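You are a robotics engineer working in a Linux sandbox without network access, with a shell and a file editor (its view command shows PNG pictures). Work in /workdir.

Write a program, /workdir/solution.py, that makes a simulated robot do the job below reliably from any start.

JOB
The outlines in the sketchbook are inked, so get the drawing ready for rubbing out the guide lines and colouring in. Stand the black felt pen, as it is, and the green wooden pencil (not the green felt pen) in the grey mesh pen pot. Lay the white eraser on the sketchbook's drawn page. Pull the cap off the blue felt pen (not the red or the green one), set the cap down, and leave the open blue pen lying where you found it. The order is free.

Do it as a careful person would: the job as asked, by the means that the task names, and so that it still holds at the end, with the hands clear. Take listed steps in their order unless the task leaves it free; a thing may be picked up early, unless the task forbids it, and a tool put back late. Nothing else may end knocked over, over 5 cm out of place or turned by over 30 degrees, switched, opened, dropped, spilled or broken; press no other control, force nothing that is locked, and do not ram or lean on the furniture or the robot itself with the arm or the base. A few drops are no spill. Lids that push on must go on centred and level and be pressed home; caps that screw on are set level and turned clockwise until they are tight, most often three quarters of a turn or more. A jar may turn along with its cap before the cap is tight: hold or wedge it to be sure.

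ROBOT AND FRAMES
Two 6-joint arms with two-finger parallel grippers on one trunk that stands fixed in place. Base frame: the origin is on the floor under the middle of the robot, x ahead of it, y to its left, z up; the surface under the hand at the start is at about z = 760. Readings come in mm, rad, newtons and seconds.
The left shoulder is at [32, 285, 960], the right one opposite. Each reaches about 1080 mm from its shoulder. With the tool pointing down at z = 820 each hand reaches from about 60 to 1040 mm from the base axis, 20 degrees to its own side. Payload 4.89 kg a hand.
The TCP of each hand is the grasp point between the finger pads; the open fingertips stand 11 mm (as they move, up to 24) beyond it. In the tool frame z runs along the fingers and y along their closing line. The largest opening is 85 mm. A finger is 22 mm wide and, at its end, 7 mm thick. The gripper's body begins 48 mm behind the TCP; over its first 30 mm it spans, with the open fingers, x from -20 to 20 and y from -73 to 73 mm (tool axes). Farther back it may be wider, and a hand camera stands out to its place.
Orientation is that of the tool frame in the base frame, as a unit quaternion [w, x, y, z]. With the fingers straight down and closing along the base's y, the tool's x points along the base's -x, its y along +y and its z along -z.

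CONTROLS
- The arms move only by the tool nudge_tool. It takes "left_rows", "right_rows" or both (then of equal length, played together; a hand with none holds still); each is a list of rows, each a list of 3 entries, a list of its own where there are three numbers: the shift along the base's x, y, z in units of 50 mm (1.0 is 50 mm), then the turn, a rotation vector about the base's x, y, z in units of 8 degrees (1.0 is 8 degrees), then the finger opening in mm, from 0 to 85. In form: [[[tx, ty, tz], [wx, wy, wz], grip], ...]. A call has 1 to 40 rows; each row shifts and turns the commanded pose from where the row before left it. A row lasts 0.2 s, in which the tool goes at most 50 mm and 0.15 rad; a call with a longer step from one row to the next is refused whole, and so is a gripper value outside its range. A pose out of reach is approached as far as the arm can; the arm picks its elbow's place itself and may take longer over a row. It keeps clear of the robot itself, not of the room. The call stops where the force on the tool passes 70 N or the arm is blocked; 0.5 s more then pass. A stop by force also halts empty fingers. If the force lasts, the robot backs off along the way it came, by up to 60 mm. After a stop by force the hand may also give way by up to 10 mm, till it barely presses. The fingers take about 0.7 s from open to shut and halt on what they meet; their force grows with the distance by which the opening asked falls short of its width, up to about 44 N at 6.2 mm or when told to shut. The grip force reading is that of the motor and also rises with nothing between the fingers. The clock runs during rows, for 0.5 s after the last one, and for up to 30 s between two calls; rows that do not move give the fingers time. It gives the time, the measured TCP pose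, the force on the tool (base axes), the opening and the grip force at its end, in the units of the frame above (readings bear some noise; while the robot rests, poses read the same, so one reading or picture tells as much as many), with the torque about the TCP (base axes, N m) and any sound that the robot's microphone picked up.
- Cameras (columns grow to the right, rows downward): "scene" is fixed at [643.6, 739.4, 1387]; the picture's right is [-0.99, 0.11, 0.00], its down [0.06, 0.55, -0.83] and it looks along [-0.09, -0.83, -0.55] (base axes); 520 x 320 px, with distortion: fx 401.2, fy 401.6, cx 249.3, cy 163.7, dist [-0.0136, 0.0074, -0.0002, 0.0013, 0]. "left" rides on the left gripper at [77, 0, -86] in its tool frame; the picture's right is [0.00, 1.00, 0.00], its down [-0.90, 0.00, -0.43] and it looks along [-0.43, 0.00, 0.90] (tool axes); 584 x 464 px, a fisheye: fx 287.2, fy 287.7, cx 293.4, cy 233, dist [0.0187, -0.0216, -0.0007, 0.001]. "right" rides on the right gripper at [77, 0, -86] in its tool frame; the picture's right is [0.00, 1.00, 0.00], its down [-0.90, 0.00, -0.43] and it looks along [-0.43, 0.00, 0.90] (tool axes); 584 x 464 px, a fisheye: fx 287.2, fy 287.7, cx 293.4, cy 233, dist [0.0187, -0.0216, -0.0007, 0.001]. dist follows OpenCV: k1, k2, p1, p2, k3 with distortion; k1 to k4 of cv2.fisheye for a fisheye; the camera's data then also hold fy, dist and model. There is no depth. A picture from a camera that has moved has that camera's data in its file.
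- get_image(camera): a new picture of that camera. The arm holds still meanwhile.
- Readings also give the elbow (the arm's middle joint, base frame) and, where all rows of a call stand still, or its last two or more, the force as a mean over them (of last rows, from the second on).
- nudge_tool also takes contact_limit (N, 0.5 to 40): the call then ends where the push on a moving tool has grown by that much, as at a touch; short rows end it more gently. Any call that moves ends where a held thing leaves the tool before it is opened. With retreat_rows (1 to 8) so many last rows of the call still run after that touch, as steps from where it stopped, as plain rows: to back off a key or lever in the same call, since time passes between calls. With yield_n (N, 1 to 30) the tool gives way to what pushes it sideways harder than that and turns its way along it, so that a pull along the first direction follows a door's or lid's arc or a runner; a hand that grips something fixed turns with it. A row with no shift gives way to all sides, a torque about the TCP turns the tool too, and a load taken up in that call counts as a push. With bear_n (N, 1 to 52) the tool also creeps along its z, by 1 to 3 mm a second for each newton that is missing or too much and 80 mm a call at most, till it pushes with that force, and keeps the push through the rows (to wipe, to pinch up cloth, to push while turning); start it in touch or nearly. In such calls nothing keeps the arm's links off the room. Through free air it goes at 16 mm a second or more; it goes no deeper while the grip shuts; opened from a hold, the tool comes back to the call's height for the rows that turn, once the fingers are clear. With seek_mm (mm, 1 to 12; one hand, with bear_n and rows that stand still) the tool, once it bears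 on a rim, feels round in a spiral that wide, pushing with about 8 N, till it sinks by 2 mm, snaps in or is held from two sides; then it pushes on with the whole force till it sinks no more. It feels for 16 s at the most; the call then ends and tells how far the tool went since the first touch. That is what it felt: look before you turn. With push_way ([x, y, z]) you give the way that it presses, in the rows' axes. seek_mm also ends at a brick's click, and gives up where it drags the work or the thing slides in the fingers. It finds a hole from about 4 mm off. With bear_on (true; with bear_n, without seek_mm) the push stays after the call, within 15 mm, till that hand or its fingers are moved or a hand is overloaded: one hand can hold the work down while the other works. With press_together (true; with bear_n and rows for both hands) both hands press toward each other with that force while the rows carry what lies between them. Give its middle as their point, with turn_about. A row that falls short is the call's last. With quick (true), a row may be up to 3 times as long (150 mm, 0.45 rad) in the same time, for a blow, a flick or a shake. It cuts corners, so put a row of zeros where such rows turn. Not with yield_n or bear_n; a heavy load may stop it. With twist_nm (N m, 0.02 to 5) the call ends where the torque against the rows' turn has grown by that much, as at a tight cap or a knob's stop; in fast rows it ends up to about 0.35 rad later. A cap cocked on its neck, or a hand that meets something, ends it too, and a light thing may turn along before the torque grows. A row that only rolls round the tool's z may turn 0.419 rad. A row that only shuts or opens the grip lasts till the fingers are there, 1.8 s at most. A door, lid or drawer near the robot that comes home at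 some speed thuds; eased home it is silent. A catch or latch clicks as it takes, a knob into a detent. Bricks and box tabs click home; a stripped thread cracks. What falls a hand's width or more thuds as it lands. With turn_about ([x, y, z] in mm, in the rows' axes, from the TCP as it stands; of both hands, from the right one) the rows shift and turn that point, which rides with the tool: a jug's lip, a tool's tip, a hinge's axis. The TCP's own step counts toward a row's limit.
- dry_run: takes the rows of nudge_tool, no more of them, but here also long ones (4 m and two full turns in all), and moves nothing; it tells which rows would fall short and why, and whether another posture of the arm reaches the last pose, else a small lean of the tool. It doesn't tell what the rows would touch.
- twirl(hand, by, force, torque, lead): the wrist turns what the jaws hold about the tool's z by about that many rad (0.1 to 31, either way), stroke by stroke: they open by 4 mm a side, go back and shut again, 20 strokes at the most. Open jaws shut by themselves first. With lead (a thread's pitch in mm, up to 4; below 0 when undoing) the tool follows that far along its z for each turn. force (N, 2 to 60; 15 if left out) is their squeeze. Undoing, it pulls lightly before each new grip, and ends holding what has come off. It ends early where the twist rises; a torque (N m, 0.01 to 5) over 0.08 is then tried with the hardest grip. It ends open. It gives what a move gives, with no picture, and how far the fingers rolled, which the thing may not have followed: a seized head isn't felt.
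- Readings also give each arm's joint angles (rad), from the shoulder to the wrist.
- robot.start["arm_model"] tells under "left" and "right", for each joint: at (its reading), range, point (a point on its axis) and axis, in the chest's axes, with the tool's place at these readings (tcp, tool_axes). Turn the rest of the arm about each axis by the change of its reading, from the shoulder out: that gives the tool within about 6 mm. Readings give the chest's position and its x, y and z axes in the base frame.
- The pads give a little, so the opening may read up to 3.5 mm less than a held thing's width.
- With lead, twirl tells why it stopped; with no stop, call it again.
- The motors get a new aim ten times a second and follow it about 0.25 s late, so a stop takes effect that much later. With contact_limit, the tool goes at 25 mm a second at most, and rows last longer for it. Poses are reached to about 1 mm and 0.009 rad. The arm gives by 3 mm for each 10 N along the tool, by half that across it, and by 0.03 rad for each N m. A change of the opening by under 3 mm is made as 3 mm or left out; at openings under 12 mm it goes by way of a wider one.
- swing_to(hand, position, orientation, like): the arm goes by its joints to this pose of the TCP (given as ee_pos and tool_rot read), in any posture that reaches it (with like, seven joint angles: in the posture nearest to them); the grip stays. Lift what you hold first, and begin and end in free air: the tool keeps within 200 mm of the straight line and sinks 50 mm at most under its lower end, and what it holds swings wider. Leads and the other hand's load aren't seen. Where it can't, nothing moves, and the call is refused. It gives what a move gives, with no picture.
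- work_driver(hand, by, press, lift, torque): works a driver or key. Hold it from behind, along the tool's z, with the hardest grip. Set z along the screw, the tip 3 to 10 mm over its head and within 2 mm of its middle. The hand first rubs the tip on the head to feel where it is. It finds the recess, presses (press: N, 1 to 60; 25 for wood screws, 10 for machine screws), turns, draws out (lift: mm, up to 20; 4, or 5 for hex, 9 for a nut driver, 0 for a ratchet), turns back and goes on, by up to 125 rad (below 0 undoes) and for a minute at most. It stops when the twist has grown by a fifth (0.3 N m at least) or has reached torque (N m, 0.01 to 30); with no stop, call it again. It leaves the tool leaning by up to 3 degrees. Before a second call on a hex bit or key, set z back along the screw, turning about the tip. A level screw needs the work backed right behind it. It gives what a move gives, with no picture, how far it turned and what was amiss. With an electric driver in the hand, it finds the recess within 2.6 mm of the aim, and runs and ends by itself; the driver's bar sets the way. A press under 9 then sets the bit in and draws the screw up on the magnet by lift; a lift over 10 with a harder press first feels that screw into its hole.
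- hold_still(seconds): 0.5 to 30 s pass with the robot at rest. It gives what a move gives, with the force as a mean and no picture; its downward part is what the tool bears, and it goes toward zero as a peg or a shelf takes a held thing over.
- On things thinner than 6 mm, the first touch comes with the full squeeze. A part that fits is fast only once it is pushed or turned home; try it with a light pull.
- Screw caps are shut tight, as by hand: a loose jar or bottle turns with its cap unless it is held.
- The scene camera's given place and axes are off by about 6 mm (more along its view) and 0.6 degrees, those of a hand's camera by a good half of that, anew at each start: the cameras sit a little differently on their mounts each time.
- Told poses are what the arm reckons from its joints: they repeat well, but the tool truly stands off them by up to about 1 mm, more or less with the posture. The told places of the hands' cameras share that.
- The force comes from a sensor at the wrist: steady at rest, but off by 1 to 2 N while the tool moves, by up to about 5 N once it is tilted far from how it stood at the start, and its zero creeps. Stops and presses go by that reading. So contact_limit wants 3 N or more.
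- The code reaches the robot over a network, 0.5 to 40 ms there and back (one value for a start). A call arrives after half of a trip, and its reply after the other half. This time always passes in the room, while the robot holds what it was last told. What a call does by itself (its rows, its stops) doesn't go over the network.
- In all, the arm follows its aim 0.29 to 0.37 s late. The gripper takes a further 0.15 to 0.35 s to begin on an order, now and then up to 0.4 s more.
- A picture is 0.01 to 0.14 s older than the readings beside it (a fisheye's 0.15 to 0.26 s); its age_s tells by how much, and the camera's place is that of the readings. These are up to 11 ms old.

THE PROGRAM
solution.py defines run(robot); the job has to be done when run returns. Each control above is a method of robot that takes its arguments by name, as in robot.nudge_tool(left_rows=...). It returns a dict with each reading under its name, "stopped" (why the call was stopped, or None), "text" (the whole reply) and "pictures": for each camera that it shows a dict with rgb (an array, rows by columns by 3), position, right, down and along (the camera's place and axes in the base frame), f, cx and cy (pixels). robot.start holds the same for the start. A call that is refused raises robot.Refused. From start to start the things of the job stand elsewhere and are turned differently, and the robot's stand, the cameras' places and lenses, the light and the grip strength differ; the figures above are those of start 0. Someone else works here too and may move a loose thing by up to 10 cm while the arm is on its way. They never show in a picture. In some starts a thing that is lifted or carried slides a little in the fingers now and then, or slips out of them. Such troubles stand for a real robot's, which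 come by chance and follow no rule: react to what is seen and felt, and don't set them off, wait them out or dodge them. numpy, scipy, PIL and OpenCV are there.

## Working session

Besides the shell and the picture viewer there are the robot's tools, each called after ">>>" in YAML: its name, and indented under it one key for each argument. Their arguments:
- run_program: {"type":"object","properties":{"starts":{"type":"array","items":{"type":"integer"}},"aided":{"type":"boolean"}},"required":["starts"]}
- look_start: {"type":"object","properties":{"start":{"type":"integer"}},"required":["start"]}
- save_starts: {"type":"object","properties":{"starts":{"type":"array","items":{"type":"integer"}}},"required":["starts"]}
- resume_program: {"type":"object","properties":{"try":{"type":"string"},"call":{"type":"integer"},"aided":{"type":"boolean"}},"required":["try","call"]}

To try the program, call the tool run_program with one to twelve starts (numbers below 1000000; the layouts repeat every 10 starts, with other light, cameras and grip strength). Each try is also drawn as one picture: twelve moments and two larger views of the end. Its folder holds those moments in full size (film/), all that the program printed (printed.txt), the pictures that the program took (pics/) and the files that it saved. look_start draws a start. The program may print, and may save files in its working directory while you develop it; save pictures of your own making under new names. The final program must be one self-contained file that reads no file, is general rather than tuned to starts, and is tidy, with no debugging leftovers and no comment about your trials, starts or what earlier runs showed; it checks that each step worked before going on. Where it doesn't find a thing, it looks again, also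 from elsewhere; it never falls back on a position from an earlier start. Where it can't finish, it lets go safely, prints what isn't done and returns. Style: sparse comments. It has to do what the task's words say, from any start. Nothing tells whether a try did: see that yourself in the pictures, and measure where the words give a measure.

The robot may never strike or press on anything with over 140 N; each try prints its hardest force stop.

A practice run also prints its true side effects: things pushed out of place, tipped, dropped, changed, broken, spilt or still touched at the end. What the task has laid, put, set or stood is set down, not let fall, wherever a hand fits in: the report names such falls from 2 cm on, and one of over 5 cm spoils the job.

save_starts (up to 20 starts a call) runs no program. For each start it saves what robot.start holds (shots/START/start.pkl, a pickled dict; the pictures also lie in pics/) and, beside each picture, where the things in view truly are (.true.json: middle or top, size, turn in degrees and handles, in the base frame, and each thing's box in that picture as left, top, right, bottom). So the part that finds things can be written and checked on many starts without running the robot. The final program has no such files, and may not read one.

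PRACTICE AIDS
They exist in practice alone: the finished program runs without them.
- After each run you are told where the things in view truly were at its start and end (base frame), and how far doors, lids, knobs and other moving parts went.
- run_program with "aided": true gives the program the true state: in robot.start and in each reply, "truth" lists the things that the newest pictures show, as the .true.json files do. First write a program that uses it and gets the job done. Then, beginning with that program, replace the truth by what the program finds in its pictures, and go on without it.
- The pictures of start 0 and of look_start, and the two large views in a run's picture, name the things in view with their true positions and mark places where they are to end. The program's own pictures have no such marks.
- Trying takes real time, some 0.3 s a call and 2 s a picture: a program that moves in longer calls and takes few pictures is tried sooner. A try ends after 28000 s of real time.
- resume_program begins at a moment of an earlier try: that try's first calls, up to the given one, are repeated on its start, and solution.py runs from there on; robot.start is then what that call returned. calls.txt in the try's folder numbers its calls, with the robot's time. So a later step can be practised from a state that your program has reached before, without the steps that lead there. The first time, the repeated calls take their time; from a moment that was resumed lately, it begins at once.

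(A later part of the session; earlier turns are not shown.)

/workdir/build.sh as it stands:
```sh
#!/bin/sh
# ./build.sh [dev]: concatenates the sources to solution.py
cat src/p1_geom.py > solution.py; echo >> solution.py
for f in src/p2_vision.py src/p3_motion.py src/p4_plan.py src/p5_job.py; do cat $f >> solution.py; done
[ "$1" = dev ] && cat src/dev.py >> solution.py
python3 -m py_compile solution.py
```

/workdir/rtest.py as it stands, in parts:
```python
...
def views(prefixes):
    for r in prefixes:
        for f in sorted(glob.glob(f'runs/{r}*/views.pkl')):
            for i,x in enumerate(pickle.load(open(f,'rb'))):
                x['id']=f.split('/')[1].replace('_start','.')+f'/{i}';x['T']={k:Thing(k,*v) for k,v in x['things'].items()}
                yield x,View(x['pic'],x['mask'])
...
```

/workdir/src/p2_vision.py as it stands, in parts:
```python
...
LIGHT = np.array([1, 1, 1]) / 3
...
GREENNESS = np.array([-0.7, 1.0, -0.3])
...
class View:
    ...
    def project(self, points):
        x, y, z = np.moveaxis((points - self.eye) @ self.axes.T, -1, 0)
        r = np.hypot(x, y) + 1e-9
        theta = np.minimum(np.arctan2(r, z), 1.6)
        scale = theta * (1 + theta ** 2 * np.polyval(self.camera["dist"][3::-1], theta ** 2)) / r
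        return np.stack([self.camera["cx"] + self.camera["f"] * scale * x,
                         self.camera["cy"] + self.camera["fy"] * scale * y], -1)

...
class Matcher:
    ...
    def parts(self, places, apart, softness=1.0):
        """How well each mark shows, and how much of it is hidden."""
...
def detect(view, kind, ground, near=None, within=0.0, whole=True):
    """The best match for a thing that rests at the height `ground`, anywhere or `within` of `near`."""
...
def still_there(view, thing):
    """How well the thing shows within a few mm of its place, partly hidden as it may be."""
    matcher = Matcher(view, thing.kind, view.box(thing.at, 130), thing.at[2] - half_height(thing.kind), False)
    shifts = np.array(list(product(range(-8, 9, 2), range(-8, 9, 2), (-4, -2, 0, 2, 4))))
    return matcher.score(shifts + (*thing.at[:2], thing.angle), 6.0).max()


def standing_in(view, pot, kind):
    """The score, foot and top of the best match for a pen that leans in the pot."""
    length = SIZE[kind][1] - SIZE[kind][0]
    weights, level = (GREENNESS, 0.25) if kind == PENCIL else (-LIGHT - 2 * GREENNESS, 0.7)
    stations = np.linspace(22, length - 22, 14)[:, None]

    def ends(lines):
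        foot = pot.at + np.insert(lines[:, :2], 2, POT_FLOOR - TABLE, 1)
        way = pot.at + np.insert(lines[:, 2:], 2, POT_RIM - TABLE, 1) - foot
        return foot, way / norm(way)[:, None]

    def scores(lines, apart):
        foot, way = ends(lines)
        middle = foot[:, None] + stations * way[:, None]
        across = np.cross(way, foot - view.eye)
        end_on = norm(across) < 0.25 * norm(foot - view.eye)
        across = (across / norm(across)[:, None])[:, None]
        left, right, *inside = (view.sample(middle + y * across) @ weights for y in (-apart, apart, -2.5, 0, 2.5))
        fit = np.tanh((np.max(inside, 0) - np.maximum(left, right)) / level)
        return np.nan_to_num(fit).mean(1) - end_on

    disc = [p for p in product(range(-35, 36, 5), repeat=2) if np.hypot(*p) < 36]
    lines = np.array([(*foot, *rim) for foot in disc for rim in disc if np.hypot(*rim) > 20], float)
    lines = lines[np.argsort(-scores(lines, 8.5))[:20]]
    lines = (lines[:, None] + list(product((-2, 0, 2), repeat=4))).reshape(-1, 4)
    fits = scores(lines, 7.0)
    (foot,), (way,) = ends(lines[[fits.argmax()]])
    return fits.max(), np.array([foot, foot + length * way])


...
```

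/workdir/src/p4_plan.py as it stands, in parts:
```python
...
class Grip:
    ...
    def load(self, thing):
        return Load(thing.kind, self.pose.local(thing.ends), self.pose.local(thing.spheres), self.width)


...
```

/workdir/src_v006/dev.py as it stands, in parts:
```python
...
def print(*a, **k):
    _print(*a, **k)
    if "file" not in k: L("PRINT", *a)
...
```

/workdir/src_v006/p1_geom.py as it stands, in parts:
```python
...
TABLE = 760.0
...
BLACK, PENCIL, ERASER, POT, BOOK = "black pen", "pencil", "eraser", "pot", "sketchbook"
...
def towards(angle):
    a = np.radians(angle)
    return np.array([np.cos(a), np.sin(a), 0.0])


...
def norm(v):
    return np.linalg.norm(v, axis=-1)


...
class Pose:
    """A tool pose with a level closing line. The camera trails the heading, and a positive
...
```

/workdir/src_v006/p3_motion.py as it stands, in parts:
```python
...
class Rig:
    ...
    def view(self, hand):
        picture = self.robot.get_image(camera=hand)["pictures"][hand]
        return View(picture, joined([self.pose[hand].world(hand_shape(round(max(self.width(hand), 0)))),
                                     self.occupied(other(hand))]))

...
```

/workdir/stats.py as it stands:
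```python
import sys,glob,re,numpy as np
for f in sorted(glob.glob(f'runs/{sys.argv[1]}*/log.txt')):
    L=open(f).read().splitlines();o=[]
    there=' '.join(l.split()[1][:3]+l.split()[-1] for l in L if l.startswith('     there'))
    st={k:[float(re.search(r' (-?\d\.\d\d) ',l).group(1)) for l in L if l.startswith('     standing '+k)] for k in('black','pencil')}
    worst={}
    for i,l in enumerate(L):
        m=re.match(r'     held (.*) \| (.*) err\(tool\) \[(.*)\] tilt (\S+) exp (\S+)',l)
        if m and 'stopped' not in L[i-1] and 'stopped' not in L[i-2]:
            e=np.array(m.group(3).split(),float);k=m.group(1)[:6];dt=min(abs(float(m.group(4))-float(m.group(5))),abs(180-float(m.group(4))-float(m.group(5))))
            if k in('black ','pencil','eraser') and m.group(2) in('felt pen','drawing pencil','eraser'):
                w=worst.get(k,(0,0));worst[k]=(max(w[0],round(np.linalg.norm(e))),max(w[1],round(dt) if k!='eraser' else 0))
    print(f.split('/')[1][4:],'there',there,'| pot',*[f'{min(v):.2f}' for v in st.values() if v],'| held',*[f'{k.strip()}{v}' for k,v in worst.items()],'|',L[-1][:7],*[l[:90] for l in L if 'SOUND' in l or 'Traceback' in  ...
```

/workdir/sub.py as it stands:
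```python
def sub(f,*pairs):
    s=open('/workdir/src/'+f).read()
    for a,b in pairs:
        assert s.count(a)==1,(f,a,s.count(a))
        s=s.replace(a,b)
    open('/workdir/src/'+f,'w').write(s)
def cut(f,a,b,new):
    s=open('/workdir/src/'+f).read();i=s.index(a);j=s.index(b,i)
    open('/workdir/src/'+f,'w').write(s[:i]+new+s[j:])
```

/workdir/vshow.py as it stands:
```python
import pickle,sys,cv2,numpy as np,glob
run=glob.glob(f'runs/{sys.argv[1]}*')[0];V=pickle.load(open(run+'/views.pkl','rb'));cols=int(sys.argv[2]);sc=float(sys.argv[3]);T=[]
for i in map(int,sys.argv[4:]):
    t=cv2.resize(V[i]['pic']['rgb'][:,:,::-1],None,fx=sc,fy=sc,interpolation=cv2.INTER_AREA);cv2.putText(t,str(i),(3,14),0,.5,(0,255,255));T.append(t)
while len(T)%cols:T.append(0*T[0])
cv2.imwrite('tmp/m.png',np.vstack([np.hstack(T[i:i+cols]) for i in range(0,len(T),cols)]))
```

>>> run_program:
  starts: [20,21,22,23,24,25,26,27,28,29]
  aided: true

```text
start 20: the program ran to its end; ended at 304 s after 122 calls; force stops 0; side effects: none; picture: runs/007_start20/film.png
truly, at the start (base frame, mm): felt pen middle [868.0, -109.0, 781.0], turned -137.0 degrees; pen pot top [625.0, 204.0, 764.0], turned 10.0 degrees; drawing pencil middle [555.0, -400.0, 764.0], turned -90.0 degrees; eraser middle [546.0, 220.0, 766.0], turned -78.0 degrees; sketchbook middle [924.0, -126.0, 770.0], turned -111.0 degrees; felt pen middle [621.0, -49.0, 765.0], turned 0.0 degrees; pen pot middle [625.0, 204.0, 809.0], turned 10.0 degrees; paint jar lid middle [838.0, -302.0, 799.0], turned -73.0 degrees; pen cap middle [621.0, 19.0, 765.0], turned 0.0 degrees; red paint jar middle [838.0, -302.0, 781.0], turned -73.0 degrees; paint jar lid middle [871.0, -320.0, 799.0], turned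 -113.0 degrees; pen cap middle [781.0, -232.0, 765.0], turned -43.0 degrees; mobile phone middle [830.0, -467.0, 765.0], turned -127.0 degrees; water spray trigger middle [740.0, -700.0, 940.0], turned to -0.0 degrees (shut 0.0, open 20.0); violet paint jar middle [871.0, -320.0, 781.0], turned -113.0 degrees; paint jar lid middle [907.0, -336.0, 766.0], turned -70.0 degrees
truly, at the end (base frame, mm): felt pen middle [630.0, 212.0, 825.0], turned 50.0 degrees; pen pot top [625.0, 204.0, 764.0], turned 10.0 degrees; drawing pencil middle [610.0, 196.0, 836.0], turned -17.0 degrees; eraser middle [917.0, -117.0, 782.0], turned 8.0 degrees; sketchbook middle [924.0, -126.0, 770.0], turned -111.0 degrees; felt pen middle [617.0, -48.0, 765.0], turned -1.0 degrees; pen pot middle [625.0, 204.0, 809.0], turned 10.0 degrees; water spray trigger middle [740.0, -700.0, 940.0], turned to -0.0 degrees (shut 0.0, open 20.0); water spray middle [735.0, -730.0, 872.0], turned -100.0 degrees; mobile phone middle [830.0, -467.0, 765.0], turned -127.0 degrees
truly, parts that move: water spray trigger turns from 0 (shut) to 20 (open) degrees: -0 at the start, -0 to -0 on the way, -0 at the end; lamp head turns from 0 (shut) to 75 (open) degrees: -0 at the start, -0 to -0 on the way, -0 at the end; painted page turns from 0 (shut) to 181 (open) degrees: -0 at the start, -0 to -0 on the way, -0 at the end; second page turns from 0 (shut) to 181 (open) degrees: -0 at the start, -0 to -0 on the way, -0 at the end; third page turns from 0 (shut) to 181 (open) degrees: -0 at the start, -0 to -0 on the way, -0 at the end
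Done.

start 21: the program ran to its end; ended at 280 s after 118 calls; force stops 0; side effects: none; picture: runs/007_start21/film.png
truly, at the start (base frame, mm): felt pen middle [868.0, -109.0, 781.0], turned -137.0 degrees; pen pot top [664.0, 430.0, 764.0], turned 151.0 degrees; drawing pencil middle [555.0, -400.0, 764.0], turned -90.0 degrees; eraser middle [610.0, 284.0, 766.0], turned -134.0 degrees; sketchbook middle [924.0, -126.0, 770.0], turned -111.0 degrees; felt pen middle [621.0, -49.0, 765.0], turned 0.0 degrees; pen pot middle [664.0, 430.0, 809.0], turned 151.0 degrees; pen cap middle [621.0, 19.0, 765.0], turned 0.0 degrees; pen cap middle [781.0, -232.0, 765.0], turned -43.0 degrees; paint palette middle [863.0, 122.0, 764.0], turned -90.0 degrees; paint jar lid middle [838.0, -302.0, 799.0], turned -73.0 degrees; red paint jar middle [838.0, -302.0, 781.0], turned -73.0 degrees; paint jar lid middle [871.0, -320.0, 799.0], turned -113.0 degrees; violet paint jar middle [871.0, -320.0, 781.0], turned -113.0 degrees; painted page middle [922.0, -118.0, 776.0], turned to -0.0 degrees (shut 0.0, open 181.0); paint jar lid middle [967.0, 31.0, 799.0], turned -82.0 degrees
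truly, at the end (base frame, mm): felt pen middle [680.0, 438.0, 831.0], turned -10.0 degrees; pen pot top [664.0, 430.0, 764.0], turned 151.0 degrees; drawing pencil middle [652.0, 440.0, 836.0], turned -168.0 degrees; eraser middle [916.0, -123.0, 782.0], turned -172.0 degrees; sketchbook middle [924.0, -126.0, 770.0], turned -111.0 degrees; felt pen middle [619.0, -48.0, 765.0], turned 178.0 degrees; pen pot middle [664.0, 430.0, 809.0], turned 151.0 degrees; water spray trigger middle [740.0, -700.0, 940.0], turned to -0.0 degrees (shut 0.0, open 20.0); water spray middle [735.0, -730.0, 872.0], turned -100.0 degrees; mobile phone middle [830.0, -467.0, 765.0], turned -127.0 degrees
truly, parts that move: painted page turns from 0 (shut) to 181 (open) degrees: -0 at the start, -0 to -0 on the way, -0 at the end; lamp head turns from 0 (shut) to 75 (open) degrees: -0 at the start, -0 to -0 on the way, -0 at the end; second page turns from 0 (shut) to 181 (open) degrees: -0 at the start, -0 to -0 on the way, -0 at the end; third page turns from 0 (shut) to 181 (open) degrees: -0 at the start, -0 to -0 on the way, -0 at the end; water spray trigger turns from 0 (shut) to 20 (open) degrees: -0 at the start, -0 to -0 on the way, -0 at the end
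Done.

start 22: the program ran to its end; ended at 324 s after 141 calls; force stops 0; side effects: none; picture: runs/007_start22/film.png
truly, at the start (base frame, mm): felt pen middle [918.0, -59.0, 781.0], turned -137.0 degrees; pen pot top [652.0, 204.0, 764.0], turned -172.0 degrees; drawing pencil middle [605.0, -350.0, 764.0], turned -90.0 degrees; eraser middle [745.0, 145.0, 766.0], turned 175.0 degrees; sketchbook middle [974.0, -76.0, 770.0], turned -111.0 degrees; felt pen middle [671.0, 1.0, 765.0], turned 0.0 degrees; pen pot middle [652.0, 204.0, 809.0], turned -172.0 degrees; pen cap middle [671.0, 69.0, 765.0], turned 0.0 degrees; paint jar lid middle [888.0, -252.0, 799.0], turned -73.0 degrees; pen cap middle [831.0, -182.0, 765.0], turned -43.0 degrees; red paint jar middle [888.0, -252.0, 781.0], turned -73.0 degrees; paint jar lid middle [921.0, -270.0, 799.0], turned -113.0 degrees; violet paint jar middle [921.0, -270.0, 781.0], turned -113.0 degrees; mobile phone middle [880.0, -417.0, 765.0], turned -127.0 degrees; paint palette middle [913.0, 172.0, 764.0], turned -90.0 degrees; paint jar lid middle [957.0, -286.0, 766.0], turned -70.0 degrees
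truly, at the end (base frame, mm): felt pen middle [671.0, 218.0, 833.0], turned 13.0 degrees; pen pot top [652.0, 204.0, 764.0], turned -172.0 degrees; drawing pencil middle [667.0, 210.0, 836.0], turned -63.0 degrees; eraser middle [979.0, -66.0, 782.0], turned 109.0 degrees; sketchbook middle [974.0, -76.0, 770.0], turned -111.0 degrees; felt pen middle [671.0, 1.0, 765.0], turned 179.0 degrees; water spray trigger middle [790.0, -650.0, 940.0], turned to -0.0 degrees (shut 0.0, open 20.0); pen pot middle [652.0, 204.0, 809.0], turned -172.0 degrees; water spray middle [785.0, -680.0, 872.0], turned -100.0 degrees
truly, parts that move: water spray trigger turns from 0 (shut) to 20 (open) degrees: -0 at the start, -0 to -0 on the way, -0 at the end; painted page turns from 0 (shut) to 181 (open) degrees: -0 at the start, -0 to -0 on the way, -0 at the end; third page turns from 0 (shut) to 181 (open) degrees: -0 at the start, -0 to -0 on the way, -0 at the end; second page turns from 0 (shut) to 181 (open) degrees: -0 at the start, -0 to -0 on the way, -0 at the end
laying the eraser on the page: the eraser is no longer where it was
Done.

start 23: the program ran to its end; ended at 291 s after 126 calls; force stops 0; side effects: none; picture: runs/007_start23/film.png
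truly, at the start (base frame, mm): felt pen middle [918.0, -59.0, 781.0], turned -137.0 degrees; pen pot top [848.0, 423.0, 764.0], turned -161.0 degrees; drawing pencil middle [605.0, -350.0, 764.0], turned -90.0 degrees; eraser middle [799.0, -72.0, 766.0], turned -95.0 degrees; sketchbook middle [974.0, -76.0, 770.0], turned -111.0 degrees; felt pen middle [671.0, 1.0, 765.0], turned 0.0 degrees; pen cap middle [671.0, 69.0, 765.0], turned 0.0 degrees; pen cap middle [831.0, -182.0, 765.0], turned -43.0 degrees; paint jar lid middle [888.0, -252.0, 799.0], turned -73.0 degrees; pen pot middle [848.0, 423.0, 809.0], turned -161.0 degrees; paint palette middle [913.0, 172.0, 764.0], turned -90.0 degrees; red paint jar middle [888.0, -252.0, 781.0], turned -73.0 degrees; mobile phone middle [880.0, -417.0, 765.0], turned -127.0 degrees; paint jar lid middle [921.0, -270.0, 799.0], turned -113.0 degrees; water spray trigger middle [790.0, -650.0, 940.0], turned to -0.0 degrees (shut 0.0, open 20.0); violet paint jar middle [921.0, -270.0, 781.0], turned -113.0 degrees
truly, at the end (base frame, mm): felt pen middle [868.0, 430.0, 832.0], turned -23.0 degrees; pen pot top [848.0, 423.0, 764.0], turned -161.0 degrees; drawing pencil middle [844.0, 438.0, 836.0], turned 150.0 degrees; eraser middle [973.0, -69.0, 782.0], turned -151.0 degrees; sketchbook middle [974.0, -76.0, 770.0], turned -111.0 degrees; felt pen middle [657.0, 2.0, 765.0], turned -2.0 degrees; water spray trigger middle [790.0, -650.0, 940.0], turned to -0.0 degrees (shut 0.0, open 20.0); water spray middle [785.0, -680.0, 872.0], turned -100.0 degrees; pen pot middle [848.0, 423.0, 809.0], turned -161.0 degrees
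truly, parts that move: water spray trigger turns from 0 (shut) to 20 (open) degrees: -0 at the start, -0 to -0 on the way, -0 at the end; painted page turns from 0 (shut) to 181 (open) degrees: -0 at the start, -0 to -0 on the way, -0 at the end; third page turns from 0 (shut) to 181 (open) degrees: -0 at the start, -0 to -0 on the way, -0 at the end; second page turns from 0 (shut) to 181 (open) degrees: -0 at the start, -0 to -0 on the way, -0 at the end
laying the eraser on the page: the eraser is no longer where it was
Done.

start 24: the program ran to its end; ended at 304 s after 125 calls; force stops 0; side effects: none; picture: runs/007_start24/film.png
truly, at the start (base frame, mm): felt pen middle [918.0, -9.0, 781.0], turned -137.0 degrees; pen pot top [619.0, 275.0, 764.0], turned -84.0 degrees; drawing pencil middle [605.0, -300.0, 764.0], turned -90.0 degrees; eraser middle [763.0, 264.0, 766.0], turned -81.0 degrees; sketchbook middle [974.0, -26.0, 770.0], turned -111.0 degrees; felt pen middle [671.0, 51.0, 765.0], turned 0.0 degrees; pen pot middle [619.0, 275.0, 809.0], turned -84.0 degrees; pen cap middle [671.0, 119.0, 765.0], turned 0.0 degrees; paint palette middle [913.0, 222.0, 764.0], turned -90.0 degrees; pen cap middle [831.0, -132.0, 765.0], turned -43.0 degrees; paint jar lid middle [888.0, -202.0, 799.0], turned -73.0 degrees; red paint jar middle [888.0, -202.0, 781.0], turned -73.0 degrees; paint jar lid middle [921.0, -220.0, 799.0], turned -113.0 degrees; violet paint jar middle [921.0, -220.0, 781.0], turned -113.0 degrees; pen cap middle [1027.0, 432.0, 765.0], turned 172.0 degrees; mobile phone middle [880.0, -367.0, 765.0], turned -127.0 degrees
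truly, at the end (base frame, mm): felt pen middle [636.0, 282.0, 831.0], turned 2.0 degrees; pen pot top [619.0, 275.0, 764.0], turned -84.0 degrees; drawing pencil middle [620.0, 258.0, 836.0], turned 25.0 degrees; eraser middle [975.0, -21.0, 782.0], turned -31.0 degrees; sketchbook middle [974.0, -26.0, 770.0], turned -111.0 degrees; felt pen middle [667.0, 51.0, 765.0], turned -1.0 degrees; pen pot middle [619.0, 275.0, 809.0], turned -84.0 degrees; water spray trigger middle [790.0, -600.0, 940.0], turned to -0.0 degrees (shut 0.0, open 20.0); water spray middle [785.0, -630.0, 872.0], turned -100.0 degrees
truly, parts that move: water spray trigger turns from 0 (shut) to 20 (open) degrees: -0 at the start, -0 to -0 on the way, -0 at the end; painted page turns from 0 (shut) to 181 (open) degrees: -0 at the start, -0 to -0 on the way, -0 at the end; second page turns from 0 (shut) to 181 (open) degrees: -0 at the start, -0 to -0 on the way, -0 at the end; third page turns from 0 (shut) to 181 (open) degrees: -0 at the start, -0 to -0 on the way, -0 at the end
Done.

start 25: the program ran to its end; ended at 292 s after 123 calls; force stops 0; side effects: none; picture: runs/007_start25/film.png
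truly, at the start (base frame, mm): felt pen middle [918.0, -9.0, 781.0], turned -137.0 degrees; pen pot top [818.0, 474.0, 764.0], turned 62.0 degrees; drawing pencil middle [605.0, -300.0, 764.0], turned -90.0 degrees; eraser middle [671.0, 195.0, 766.0], turned 37.0 degrees; sketchbook middle [974.0, -26.0, 770.0], turned -111.0 degrees; felt pen middle [671.0, 51.0, 765.0], turned 0.0 degrees; pen cap middle [671.0, 119.0, 765.0], turned 0.0 degrees; pen cap middle [831.0, -132.0, 765.0], turned -43.0 degrees; paint jar lid middle [888.0, -202.0, 799.0], turned -73.0 degrees; red paint jar middle [888.0, -202.0, 781.0], turned -73.0 degrees; paint jar lid middle [921.0, -220.0, 799.0], turned -113.0 degrees; violet paint jar middle [921.0, -220.0, 781.0], turned -113.0 degrees; pen pot middle [818.0, 474.0, 809.0], turned 62.0 degrees; paint palette middle [913.0, 222.0, 764.0], turned -90.0 degrees; mobile phone middle [880.0, -367.0, 765.0], turned -127.0 degrees; paint jar lid middle [957.0, -236.0, 766.0], turned -70.0 degrees
truly, at the end (base frame, mm): felt pen middle [834.0, 484.0, 826.0], turned -12.0 degrees; pen pot top [828.0, 475.0, 764.0], turned 66.0 degrees; drawing pencil middle [812.0, 481.0, 836.0], turned 174.0 degrees; eraser middle [972.0, -18.0, 782.0], turned 29.0 degrees; sketchbook middle [974.0, -26.0, 770.0], turned -111.0 degrees; felt pen middle [670.0, 51.0, 765.0], turned -2.0 degrees; water spray trigger middle [790.0, -600.0, 940.0], turned to -0.0 degrees (shut 0.0, open 20.0); water spray middle [785.0, -630.0, 872.0], turned -100.0 degrees; pen pot middle [828.0, 475.0, 809.0], turned 66.0 degrees
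truly, parts that move: water spray trigger turns from 0 (shut) to 20 (open) degrees: -0 at the start, -0 to -0 on the way, -0 at the end; painted page turns from 0 (shut) to 181 (open) degrees: -0 at the start, -0 to -0 on the way, -0 at the end; second page turns from 0 (shut) to 181 (open) degrees: -0 at the start, -0 to -0 on the way, -0 at the end; third page turns from 0 (shut) to 181 (open) degrees: -0 at the start, -0 to -0 on the way, -0 at the end
Done.

start 26: the program ran to its end; ended at 281 s after 117 calls; force stops 0; side effects: none; picture: runs/007_start26/film.png
truly, at the start (base frame, mm): felt pen middle [868.0, -59.0, 781.0], turned -137.0 degrees; pen pot top [617.0, 471.0, 764.0], turned -17.0 degrees; drawing pencil middle [555.0, -350.0, 764.0], turned -90.0 degrees; eraser middle [561.0, 215.0, 766.0], turned 163.0 degrees; sketchbook middle [924.0, -76.0, 770.0], turned -111.0 degrees; felt pen middle [621.0, 1.0, 765.0], turned 0.0 degrees; pen pot middle [617.0, 471.0, 809.0], turned -17.0 degrees; paint jar lid middle [838.0, -252.0, 799.0], turned -73.0 degrees; pen cap middle [781.0, -182.0, 765.0], turned -43.0 degrees; red paint jar middle [838.0, -252.0, 781.0], turned -73.0 degrees; paint jar lid middle [871.0, -270.0, 799.0], turned -113.0 degrees; violet paint jar middle [871.0, -270.0, 781.0], turned -113.0 degrees; mobile phone middle [830.0, -417.0, 765.0], turned -127.0 degrees; pen cap middle [621.0, 69.0, 765.0], turned 0.0 degrees; paint jar lid middle [907.0, -286.0, 766.0], turned -70.0 degrees; white paint jar middle [935.0, -304.0, 781.0], turned 178.0 degrees
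truly, at the end (base frame, mm): felt pen middle [627.0, 478.0, 826.0], turned -1.0 degrees; pen pot top [618.0, 471.0, 764.0], turned -17.0 degrees; drawing pencil middle [602.0, 478.0, 836.0], turned -153.0 degrees; eraser middle [926.0, -66.0, 782.0], turned -172.0 degrees; sketchbook middle [924.0, -76.0, 770.0], turned -111.0 degrees; felt pen middle [625.0, 1.0, 764.0], turned 178.0 degrees; pen pot middle [618.0, 471.0, 809.0], turned -17.0 degrees; water spray trigger middle [740.0, -650.0, 940.0], turned to -0.0 degrees (shut 0.0, open 20.0); water spray middle [735.0, -680.0, 872.0], turned -100.0 degrees; mobile phone middle [830.0, -417.0, 765.0], turned -127.0 degrees
truly, parts that move: water spray trigger turns from 0 (shut) to 20 (open) degrees: -0 at the start, -0 to -0 on the way, -0 at the end; lamp head turns from 0 (shut) to 75 (open) degrees: -0 at the start, -0 to -0 on the way, -0 at the end; painted page turns from 0 (shut) to 181 (open) degrees: -0 at the start, -0 to -0 on the way, -0 at the end; second page turns from 0 (shut) to 181 (open) degrees: -0 at the start, -0 to -0 on the way, -0 at the end; third page turns from 0 (shut) to 181 (open) degrees: -0 at the start, -0 to -0 on the way, -0 at the end
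Done.

start 27: the program ran to its end; ended at 336 s after 142 calls; force stops 0; side effects: none; picture: runs/007_start27/film.png
truly, at the start (base frame, mm): felt pen middle [968.0, -9.0, 781.0], turned -137.0 degrees; pen pot top [730.0, 505.0, 764.0], turned 140.0 degrees; drawing pencil middle [655.0, -300.0, 764.0], turned -90.0 degrees; eraser middle [780.0, -40.0, 766.0], turned 71.0 degrees; sketchbook middle [1024.0, -26.0, 770.0], turned -111.0 degrees; felt pen middle [721.0, 51.0, 765.0], turned 0.0 degrees; pen cap middle [721.0, 119.0, 765.0], turned 0.0 degrees; pen pot middle [730.0, 505.0, 809.0], turned 140.0 degrees; pen cap middle [881.0, -132.0, 765.0], turned -43.0 degrees; paint jar lid middle [938.0, -202.0, 799.0], turned -73.0 degrees; red paint jar middle [938.0, -202.0, 781.0], turned -73.0 degrees; paint jar lid middle [971.0, -220.0, 799.0], turned -113.0 degrees; mobile phone middle [930.0, -367.0, 765.0], turned -127.0 degrees; violet paint jar middle [971.0, -220.0, 781.0], turned -113.0 degrees; water spray trigger middle [840.0, -600.0, 940.0], turned to -0.0 degrees (shut 0.0, open 20.0)
truly, at the end (base frame, mm): felt pen middle [747.0, 514.0, 831.0], turned 38.0 degrees; pen pot top [730.0, 505.0, 764.0], turned 140.0 degrees; drawing pencil middle [717.0, 513.0, 835.0], turned -116.0 degrees; eraser middle [1008.0, -13.0, 782.0], turned 29.0 degrees; sketchbook middle [1024.0, -26.0, 770.0], turned -111.0 degrees; felt pen middle [725.0, 51.0, 764.0], turned 178.0 degrees; pen pot middle [730.0, 505.0, 809.0], turned 140.0 degrees; water spray trigger middle [840.0, -600.0, 940.0], turned to -0.0 degrees (shut 0.0, open 20.0); water spray middle [835.0, -630.0, 872.0], turned -100.0 degrees
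truly, parts that move: water spray trigger turns from 0 (shut) to 20 (open) degrees: -0 at the start, -0 to -0 on the way, -0 at the end; painted page turns from 0 (shut) to 181 (open) degrees: -0 at the start, -0 to -0 on the way, -0 at the end; second page turns from 0 (shut) to 181 (open) degrees: -0 at the start, -0 to -0 on the way, -0 at the end; third page turns from 0 (shut) to 181 (open) degrees: -0 at the start, -0 to -0 on the way, -0 at the end
laying the eraser on the page: the eraser is no longer where it was
Done.

start 28: the program ran to its end; ended at 290 s after 118 calls; force stops 0; side effects: none; picture: runs/007_start28/film.png
truly, at the start (base frame, mm): felt pen middle [918.0, -59.0, 781.0], turned -137.0 degrees; pen pot top [661.0, 543.0, 764.0], turned -11.0 degrees; drawing pencil middle [605.0, -350.0, 764.0], turned -90.0 degrees; eraser middle [596.0, 99.0, 766.0], turned -39.0 degrees; sketchbook middle [974.0, -76.0, 770.0], turned -111.0 degrees; felt pen middle [671.0, 1.0, 765.0], turned 0.0 degrees; pen pot middle [661.0, 543.0, 809.0], turned -11.0 degrees; pen cap middle [671.0, 69.0, 765.0], turned 0.0 degrees; pen cap middle [831.0, -182.0, 765.0], turned -43.0 degrees; paint palette middle [913.0, 172.0, 764.0], turned -90.0 degrees; paint jar lid middle [888.0, -252.0, 799.0], turned -73.0 degrees
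truly, at the end (base frame, mm): felt pen middle [674.0, 555.0, 826.0], turned 10.0 degrees; drawing pencil middle [651.0, 548.0, 836.0], turned -159.0 degrees; eraser middle [972.0, -70.0, 782.0], turned -153.0 degrees; sketchbook middle [974.0, -76.0, 770.0], turned -111.0 degrees; felt pen middle [676.0, 1.0, 764.0], turned 179.0 degrees; pen pot middle [668.0, 546.0, 809.0], turned -10.0 degrees; water spray trigger middle [790.0, -650.0, 940.0], turned to -0.0 degrees (shut 0.0, open 20.0); water spray middle [785.0, -680.0, 872.0], turned -100.0 degrees
truly, parts that move: water spray trigger turns from 0 (shut) to 20 (open) degrees: -0 at the start, -0 to -0 on the way, -0 at the end; lamp head turns from 0 (shut) to 75 (open) degrees: -0 at the start, -0 to -0 on the way, -0 at the end; painted page turns from 0 (shut) to 181 (open) degrees: -0 at the start, -0 to -0 on the way, -0 at the end; third page turns from 0 (shut) to 181 (open) degrees: -0 at the start, -0 to -0 on the way, -0 at the end; second page turns from 0 (shut) to 181 (open) degrees: -0 at the start, -0 to -0 on the way, -0 at the end
Done.

start 29: the program ran to its end; ended at 275 s after 117 calls; force stops 0; side effects: none; picture: runs/007_start29/film.png
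truly, at the start (base frame, mm): felt pen middle [918.0, -109.0, 781.0], turned -137.0 degrees; pen pot top [718.0, 476.0, 764.0], turned 104.0 degrees; drawing pencil middle [605.0, -400.0, 764.0], turned -90.0 degrees; eraser middle [750.0, -139.0, 766.0], turned -26.0 degrees; sketchbook middle [974.0, -126.0, 770.0], turned -111.0 degrees; felt pen middle [671.0, -49.0, 765.0], turned 0.0 degrees; pen pot middle [718.0, 476.0, 809.0], turned 104.0 degrees; pen cap middle [831.0, -232.0, 765.0], turned -43.0 degrees; paint jar lid middle [888.0, -302.0, 799.0], turned -73.0 degrees; pen cap middle [671.0, 19.0, 765.0], turned 0.0 degrees; red paint jar middle [888.0, -302.0, 781.0], turned -73.0 degrees; paint jar lid middle [921.0, -320.0, 799.0], turned -113.0 degrees; violet paint jar middle [921.0, -320.0, 781.0], turned -113.0 degrees; mobile phone middle [880.0, -467.0, 765.0], turned -127.0 degrees; paint palette middle [913.0, 122.0, 764.0], turned -90.0 degrees
truly, at the end (base frame, mm): felt pen middle [739.0, 483.0, 832.0], turned -3.0 degrees; pen pot top [718.0, 476.0, 764.0], turned 104.0 degrees; drawing pencil middle [703.0, 481.0, 836.0], turned -175.0 degrees; eraser middle [975.0, -115.0, 782.0], turned 8.0 degrees; sketchbook middle [974.0, -126.0, 770.0], turned -111.0 degrees; felt pen middle [677.0, -49.0, 764.0], turned 178.0 degrees; pen pot middle [718.0, 476.0, 809.0], turned 104.0 degrees; water spray trigger middle [790.0, -700.0, 940.0], turned to -0.0 degrees (shut 0.0, open 20.0)
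truly, parts that move: water spray trigger turns from 0 (shut) to 20 (open) degrees: -0 at the start, -0 to -0 on the way, -0 at the end; painted page turns from 0 (shut) to 181 (open) degrees: -0 at the start, -0 to -0 on the way, -0 at the end; second page turns from 0 (shut) to 181 (open) degrees: -0 at the start, -0 to -0 on the way, -0 at the end; third page turns from 0 (shut) to 181 (open) degrees: -0 at the start, -0 to -0 on the way, -0 at the end
Done.
```

```bash
cd /workdir; export PYTHONPATH=$PYTHONPATH:/workdir; python3 stats.py 007; cat > when.py <<'E'
# when.py RUN NAME: calls at which a thing moved
import pickle,sys,glob,numpy as np
for r in sorted(glob.glob(f'runs/{sys.argv[1]}*')):
    L={l.split()[0]:l for l in open(r+'/log.txt') if l[0]=='#'};prev=None
    for n,tr in pickle.load(open(r+'/truths.pkl','rb')):
        c=[t['centre'] for t in tr or [] if t['name']==sys.argv[2] and 'centre' in t]
        if c:
            c=np.array(c[0],float)
            if prev is not None and np.linalg.norm(c-prev)>0.9: print(r[5:],c-prev,L[f'#{n}'].strip()[:130])
            prev=c
E
python3 when.py 007 "pen pot"; python3 when.py 006 "pen pot"; grep -E 'insert|standing|^     pot|there pot' runs/007_start25/log.txt | cut -c1-140 | tail -22
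```

```text
start20 there blu0.84 bla0.78 pot0.88 era0.81 pen0.85 pot0.55 | pot 0.95 0.78 | held black(2, 1) eraser(4, 0) pencil(4, 1) | cpu 34.
start21 there blu0.84 bla0.81 pot0.73 era0.90 pen0.83 pot0.47 | pot 0.96 0.84 | held black(4, 1) eraser(1, 0) pencil(8, 0) | cpu 28.
start22 there blu0.69 bla0.80 pot0.42 era0.19 era0.70 pen0.97 pot0.63 | pot 0.95 0.82 | held black(4, 3) eraser(2, 0) pencil(9, 0) | cpu 37.
start23 there blu0.87 bla0.81 pot0.82 era0.20 era0.71 pen0.96 pot0.77 | pot 0.96 0.86 | held black(3, 6) eraser(2, 0) pencil(2, 2) | cpu 31.
start24 there blu0.91 bla0.80 pot0.87 era0.63 pen0.96 pot0.81 | pot 0.95 0.84 | held black(2, 2) eraser(4, 0) pencil(1, 2) | cpu 31.
start25 there blu0.83 bla0.69 pot0.84 era0.61 pen0.96 pot0.51 | pot 0.96 0.83 | held black(3, 0) eraser(1, 0) pencil(3, 0) | cpu 27.
start26 there blu0.82 bla0.84 pot0.81 era0.77 pen0.91 pot0.83 | pot 0.97 0.78 | held black(1, 0) eraser(3, 0) pencil(1, 0) | cpu 31.
start27 there blu0.79 bla0.80 bla0.91 pot0.78 era0.14 era0.65 pen0.96 pot0.70 | pot 0.95 0.81 | held black(5, 0) eraser(2, 0) pencil(2, 0) | cpu 29.
start28 there blu0.85 bla0.82 pot0.63 era0.73 pen0.97 pot0.12 | pot 0.95 0.82 | held black(3, 1) eraser(1, 0) pencil(2, 1) | cpu 29.
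start29 there blu0.83 bla0.79 pot0.84 era0.80 pen0.94 pot0.60 | pot 0.96 0.76 | held black(6, 2) eraser(3, 0) pencil(3, 0) | cpu 28.
007_start25 [10.  1.  0.] #106 t258 l play<feel<insert<stand n36 at[803.8,491.8,905.1] F[1.7,-0.4,2.3] w8.0/28.8 stopped in row 35 (left hand): the force on
007_start26 [1. 0. 0.] #100 t251 l play<feel<insert<stand n38 at[591.3,484.7,903.4] F[-0.4,1.2,1.7] w8.0/28.8 stopped in row 38 (left hand): the force on
007_start28 [7. 3. 0.] #101 t255 l play<feel<insert<stand n36 at[635.9,550.2,903.5] F[-0.4,0.0,0.9] w7.9/28.8 stopped in row 36 (left hand): the force on
#64 t159 l play<move<insert<stand n9 at[788.5,462.6,930.1] F[1.0,0.2,-0.9] w22.4/30.8  
     pot [819.5 471.5 760. ] a0.0 s0.78 pen pot [ 1.5 -2.5]
     standing black pen 0.98 [[37.0, 0.0, 4.0], [34.0, 3.0, 147.0]]
     pot [824.8 486.2 760. ] a0.0 s0.30 felt pen [-3.2 15.2]
     pot [819.2 471.5 760. ] a0.0 s0.82 pen pot [ 1.2 -2.5]
     standing black pen 0.98 [[37.0, 0.0, 4.0], [34.0, 3.0, 147.0]]
#105 VIEW 22 l look<insert<stand<wrapped [788.9,502.2,1013.5] h135.0 l29.9
     pot [821.2 474.8 760. ] a0.0 s0.66 pen pot [3.2 0.8]
#106 t258 l play<feel<insert<stand n36 at[803.8,491.8,905.1] F[1.7,-0.4,2.3] w8.0/28.8 stopped in row 35 (left hand): the force on the tool 
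#107 VIEW 23 l insert<stand<wrapped<attempt [803.8,491.8,905.1] h134.9 l29.8
     there pot 0.51
#108 t260 l play<grip<insert<stand n3 at[803.8,491.9,905.1] F[2.4,-0.5,1.3] w22.4/28.8  
#109 t262 l play<move<insert<stand n9 at[824.9,470.6,956.9] F[1.8,0.1,0.3] w22.4/28.8  
     pot [829.8 472.5 760. ] a0.0 s0.86 pen pot [ 1.8 -2.5]
     standing pencil 0.83 [[12.0, -13.0, 4.0], [-52.0, 32.0, 155.0]]
     standing black pen 0.97 [[32.0, 13.0, 4.0], [29.0, 19.0, 147.0]]
     pot [829.5 472.5 760. ] a0.0 s0.81 pen pot [ 1.5 -2.5]
     standing pencil 0.84 [[10.0, -12.0, 4.0], [-52.0, 32.0, 156.0]]
     standing black pen 0.96 [[32.0, 17.0, 4.0], [29.0, 17.0, 147.0]]
     pot [828.8 472.8 760. ] a0.0 s0.84 pen pot [ 0.8 -2.2]
     standing pencil 0.84 [[13.0, -13.0, 4.0], [-51.0, 32.0, 155.0]]
     standing black pen 0.97 [[32.0, 15.0, 4.0], [29.0, 18.0, 147.0]]
```

```bash
cd /workdir; export PYTHONPATH=$PYTHONPATH:/workdir; grep -E 'VIEW.*insert' runs/007_start2[58]/log.txt | cut -c1-120; python3 vshow.py 007_start25 5 0.5 12 13 14 22 23; cp tmp/m.png tmp/a.png;  python3 vshow.py 007_start28 5 0.5 10 11 12 20 21; python3 -c "
import cv2,numpy as np
cv2.imwrite('tmp/m.png',np.vstack([cv2.imread('tmp/a.png'),cv2.imread('tmp/m.png')]))"
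```

```text
runs/007_start25/log.txt:#60 VIEW 11 l look<insert<stand<wrapped [836.3,475.1,993.3] h14.6 l37.9
runs/007_start25/log.txt:#62 VIEW 12 l insert<stand<wrapped<attempt [823.7,472.1,882.6] h15.3 l38.2
runs/007_start25/log.txt:#105 VIEW 22 l look<insert<stand<wrapped [788.9,502.2,1013.5] h135.0 l29.9
runs/007_start25/log.txt:#107 VIEW 23 l insert<stand<wrapped<attempt [803.8,491.8,905.1] h134.9 l29.8
runs/007_start28/log.txt:#55 VIEW 11 l look<insert<stand<wrapped [678.6,554.2,993.1] h29.8 l37.9
runs/007_start28/log.txt:#57 VIEW 12 l insert<stand<wrapped<attempt [664.9,546.8,883.5] h30.1 l38.2
runs/007_start28/log.txt:#100 VIEW 22 l look<insert<stand<wrapped [621.8,556.9,1013.9] h165.0 l29.9
runs/007_start28/log.txt:#102 VIEW 23 l insert<stand<wrapped<attempt [635.9,550.2,903.5] h164.9 l29.9
```

View /workdir/tmp/m.png

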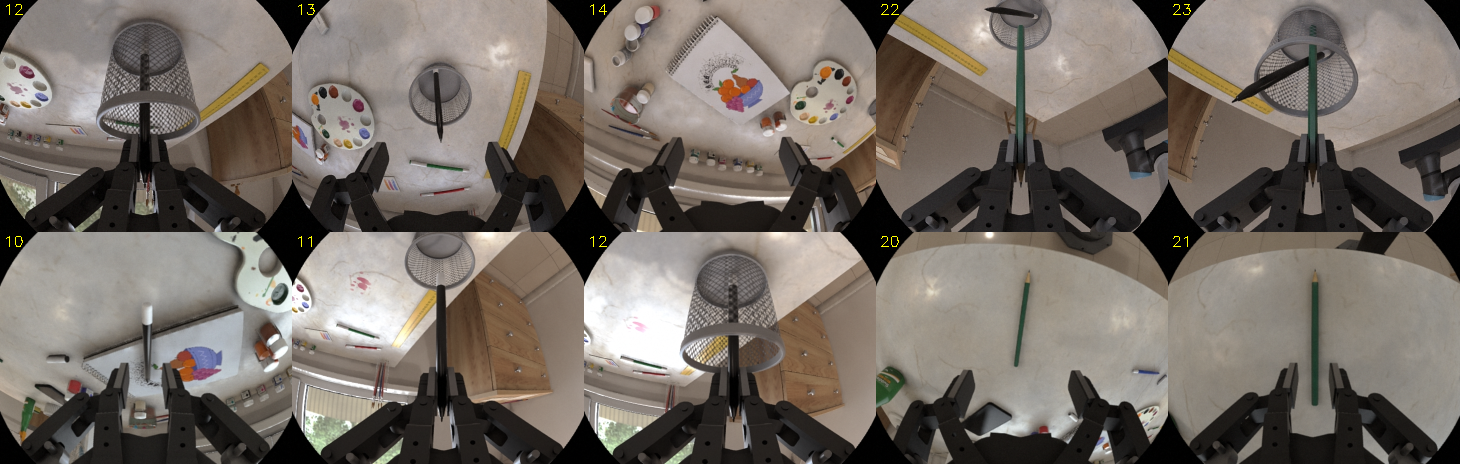

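```bash
cd /workdir; export PYTHONPATH=$PYTHONPATH:/workdir; ./build.sh; cat > tmp/p3.py <<'E'
from tmp.parts import *
R={};E={}
for x,v in views(sys.argv[1:]):
    p=Pose(*x['pose']);T=x['T']
    if POT in T and 'look_into' in x['who'] and norm(T[POT].at[:2]-p.at[:2])<170 and not x['load'] and x['id'].split('/')[1] < '27':
        t=detect(v,POT,TABLE,T[POT].at,130);tp=[u['centre'] for u in x['truth'] if u['name']=='pen pot' and 'centre' in u][0]
        for k,n in ((BLACK,'felt pen'),(PENCIL,'drawing pencil')):
            inside=[u for u in x['truth'] if u['name']==n and u['centre'][2]>800 and norm(u['centre'][:2]-t.at[:2])<50]
            s,e=standing_in(v,t,k)
            R.setdefault((k,bool(inside)),[]).append((round(float(s),2),x['id']))
            if inside:
                tilt=np.degrees(np.arccos((e[1]-e[0])[2]/norm(e[1]-e[0])));tt=inside[0]['tilt']
                E.setdefault(k,[]).append((round(norm((e.mean(0)-t.at)[:2]-(inside[0]['centre']-tp)[:2])),round(tilt-min(tt,180-tt)),x['id']))
for k,r in R.items():
    r.sort(reverse=not k[1]);print(k,len(r),r[:4])
for k,r in E.items():
    r.sort(reverse=True);print(k,'mean err',np.mean([a[0] for a in r]).round(1),np.mean([abs(a[1]) for a in r]).round(1),r[:6])
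E
python3 tmp/p3.py 006 007
python3 - <<'E'
from sub import *
cut('p2_vision.py',"    weights, level = (GREENNESS, 0.25)","\n    def ends(lines)",'''    weights, level, first, last = (GREENNESS, 0.25, 6, 146) if kind == PENCIL else (-LIGHT - 2 * GREENNESS, 0.7, 22, 132)
    stations = np.linspace(first, last, 20)[:, None]
''')
sub('p2_vision.py',('''        return np.nan_to_num(fit).mean(1) - end_on
''','''        extent = norm(np.diff(view.project(middle[:, [0, -1]]), axis=1)[:, 0])
        score = np.nan_to_num(fit).mean(1) - end_on
        return score, score * extent ** 0.25  # of two lines that fit, the longer one reaches the pen's ends
'''),("-scores(lines, 8.5))[:20]","-scores(lines, 8.5)[1])[:20]"),
('''    fits = scores(lines, 7.0)
    (foot,), (way,) = ends(lines[[fits.argmax()]])
''','''    fits, merits = scores(lines, 7.0)
    (foot,), (way,) = ends(lines[[merits.argmax()]])
'''))
E
./build.sh; python3 tmp/p3.py 006 007
```

```text
Traceback (most recent call last):
  File "/workdir/tmp/p3.py", line 13, in <module>
    E.setdefault(k,[]).append((round(norm((e.mean(0)-t.at)[:2]-(inside[0]['centre']-tp)[:2])),round(tilt-min(tt,180-tt)),x['id']))
                                                                ~~~~~~~~~~~~~~~~~~~^~~
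TypeError: unsupported operand type(s) for -: 'list' and 'list'
Traceback (most recent call last):
  File "/workdir/tmp/p3.py", line 13, in <module>
    E.setdefault(k,[]).append((round(norm((e.mean(0)-t.at)[:2]-(inside[0]['centre']-tp)[:2])),round(tilt-min(tt,180-tt)),x['id']))
                                                                ~~~~~~~~~~~~~~~~~~~^~~
TypeError: unsupported operand type(s) for -: 'list' and 'list'
```

```bash
cd /workdir; export PYTHONPATH=$PYTHONPATH:/workdir; cat > tmp/p4.py <<'E'
from tmp.parts import *
for x,v in views(sys.argv[1:]):
    T=x['T']
    if 'insert' in x['who']:
        pot=T[POT];tp=np.array([u['centre'] for u in x['truth'] if u['name']=='pen pot' and 'centre' in u][0],float)
        t=detect(v,POT,TABLE,pot.at,130,False)
        f,h,s=parts(v,t,False)
        off=[still_there(v,replace(pot,at=pot.at+d*towards(a))) for d in (45,80) for a in range(0,360,45)]
        print(x['id'],x['who'][:4],x['load'][0][:3],f'det {t.score:.2f} {(t.at-tp)[:2].round()} {f} hid {h} there {still_there(v,pot):.2f} off45 {max(off[:8]):.2f} off80 {max(off[8:]):.2f}')
E
python3 tmp/p4.py 007 | sort -k2,3 -s
```

```text
007.20/12 inse bla det 0.65 [4. 4.] [0.55 0.87 0.76] hid [0.53 0.   0.  ] there 0.88 off45 0.43 off80 0.37
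007.21/12 inse bla det 0.47 [124. -33.] [ nan 0.38 0.7 ] hid [1. 0. 0.] there 0.73 off45 0.39 off80 0.28
007.22/13 inse bla det 0.40 [64. 14.] [ nan 0.27 0.65] hid [0.89 0.   0.  ] there 0.42 off45 0.45 off80 0.33
007.23/12 inse bla det 0.60 [1. 0.] [0.39 0.78 0.88] hid [0.42 0.   0.  ] there 0.82 off45 0.51 off80 0.32
007.24/12 inse bla det 0.85 [5. 4.] [1.   0.85 0.86] hid [0.47 0.   0.  ] there 0.87 off45 0.40 off80 0.39
007.25/12 inse bla det 0.74 [ 4. -2.] [0.99 0.78 0.69] hid [0.47 0.   0.  ] there 0.84 off45 0.42 off80 0.31
007.26/12 inse bla det 0.81 [ 6. -4.] [0.76 0.9  0.88] hid [0.47 0.   0.  ] there 0.81 off45 0.57 off80 0.31
007.27/14 inse bla det 0.71 [7. 2.] [0.54 0.9  0.87] hid [0.4 0.  0. ] there 0.78 off45 0.54 off80 0.36
007.28/12 inse bla det 0.59 [5. 2.] [1.   0.28 0.83] hid [0.47 0.   0.  ] there 0.63 off45 0.39 off80 0.27
007.29/12 inse bla det 0.87 [10.  1.] [0.98 0.91 0.87] hid [0.47 0.   0.  ] there 0.84 off45 0.53 off80 0.30
007.20/23 inse pen det 0.51 [-4. -0.] [0.31 0.71 0.65] hid [0.   0.   0.16] there 0.55 off45 0.32 off80 0.39
007.21/23 inse pen det 0.27 [-11.  56.] [0.14 0.32 0.52] hid [0.11 0.   0.  ] there 0.47 off45 0.33 off80 0.20
007.22/29 inse pen det 0.49 [ 6. -3.] [0.67 0.17 0.85] hid [0.02 0.   0.  ] there 0.63 off45 0.45 off80 0.16
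007.23/27 inse pen det 0.75 [ 0. -6.] [0.9  0.65 0.83] hid [0.   0.   0.18] there 0.77 off45 0.29 off80 0.31
007.24/23 inse pen det 0.76 [-0.  2.] [0.79 0.74 0.81] hid [0.   0.   0.11] there 0.81 off45 0.34 off80 0.23
007.25/23 inse pen det 0.36 [-4.  6.] [0.63 0.08 0.76] hid [0.   0.   0.09] there 0.51 off45 0.26 off80 0.26
007.26/23 inse pen det 0.79 [-0.  4.] [0.91 0.88 0.68] hid [0.   0.   0.16] there 0.83 off45 0.27 off80 0.23
007.27/29 inse pen det 0.66 [-4.  0.] [0.91 0.74 0.74] hid [0.   0.   0.09] there 0.70 off45 0.41 off80 0.20
007.28/23 inse pen det 0.33 [-42.  60.] [0.27 0.55 0.33] hid [0.16 0.   0.  ] there 0.12 off45 0.32 off80 0.18
007.29/23 inse pen det 0.60 [-6.  2.] [0.7  0.79 0.8 ] hid [0.   0.   0.11] there 0.60 off45 0.40 off80 0.17
007.20/11 look bla det 0.76 [-0.  4.] [0.98 0.81 0.73] hid [0.   0.36 0.38] there 0.83 off45 0.27 off80 0.23
007.21/11 look bla det 0.73 [ 1. -1.] [0.72 0.86 0.82] hid [0.   0.36 0.4 ] there 0.81 off45 0.41 off80 0.18
007.22/12 look bla det 0.76 [10.  4.] [0.7  0.92 0.87] hid [0.   0.27 0.33] there 0.79 off45 0.22 off80 0.16
007.23/11 look bla det 0.82 [-2. -2.] [0.96 0.92 0.78] hid [0.   0.36 0.38] there 0.84 off45 0.26 off80 0.14
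007.24/11 look bla det 0.83 [2. 0.] [0.96 0.92 0.79] hid [0.   0.36 0.38] there 0.85 off45 0.27 off80 0.24
007.25/11 look bla det 0.69 [ 1. -3.] [0.68 0.92 0.72] hid [0.   0.36 0.4 ] there 0.76 off45 0.29 off80 0.17
007.26/11 look bla det 0.81 [ 4. -4.] [0.93 0.88 0.8 ] hid [0.   0.33 0.38] there 0.85 off45 0.25 off80 0.27
007.27/13 look bla det 0.84 [3. 2.] [0.95 0.93 0.82] hid [0.   0.33 0.38] there 0.86 off45 0.28 off80 0.19
007.28/11 look bla det 0.61 [1. 2.] [0.59 0.83 0.7 ] hid [0.   0.38 0.4 ] there 0.67 off45 0.38 off80 0.15
007.29/11 look bla det 0.74 [6. 1.] [0.93 0.86 0.8 ] hid [0.   0.33 0.38] there 0.78 off45 0.26 off80 0.26
007.20/22 look pen det 0.79 [-4.  1.] [0.88 0.9  0.84] hid [0.22 0.44 0.44] there 0.82 off45 0.25 off80 0.12
007.21/22 look pen det 0.52 [ 0. -0.] [0.7  0.83 0.66] hid [0.18 0.36 0.38] there 0.59 off45 0.18 off80 -0.06
007.22/28 look pen det 0.76 [-4. -0.] [0.8  0.9  0.86] hid [0.24 0.49 0.51] there 0.74 off45 0.20 off80 0.23
007.23/26 look pen det 0.66 [ 2. -4.] [0.88 0.77 0.66] hid [0.22 0.49 0.49] there 0.72 off45 0.21 off80 0.28
007.24/22 look pen det 0.73 [-0.  4.] [0.9  0.84 0.71] hid [0.2  0.38 0.38] there 0.75 off45 0.40 off80 0.10
007.25/22 look pen det 0.66 [3. 1.] [0.78 0.85 0.72] hid [0.2  0.33 0.38] there 0.73 off45 0.30 off80 -0.04
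007.26/22 look pen det 0.68 [-0.  6.] [0.84 0.83 0.69] hid [0.16 0.33 0.38] there 0.68 off45 0.21 off80 0.18
007.27/28 look pen det 0.74 [-3. -0.] [0.9  0.81 0.75] hid [0.18 0.33 0.38] there 0.76 off45 0.31 off80 0.16
007.28/22 look pen det 0.50 [-0. -0.] [0.57 0.83 0.68] hid [0.2  0.33 0.38] there 0.59 off45 0.19 off80 0.03
007.29/22 look pen det 0.71 [-6.  2.] [0.96 0.81 0.75] hid [0.   0.27 0.33] there 0.69 off45 0.27 off80 0.19
```

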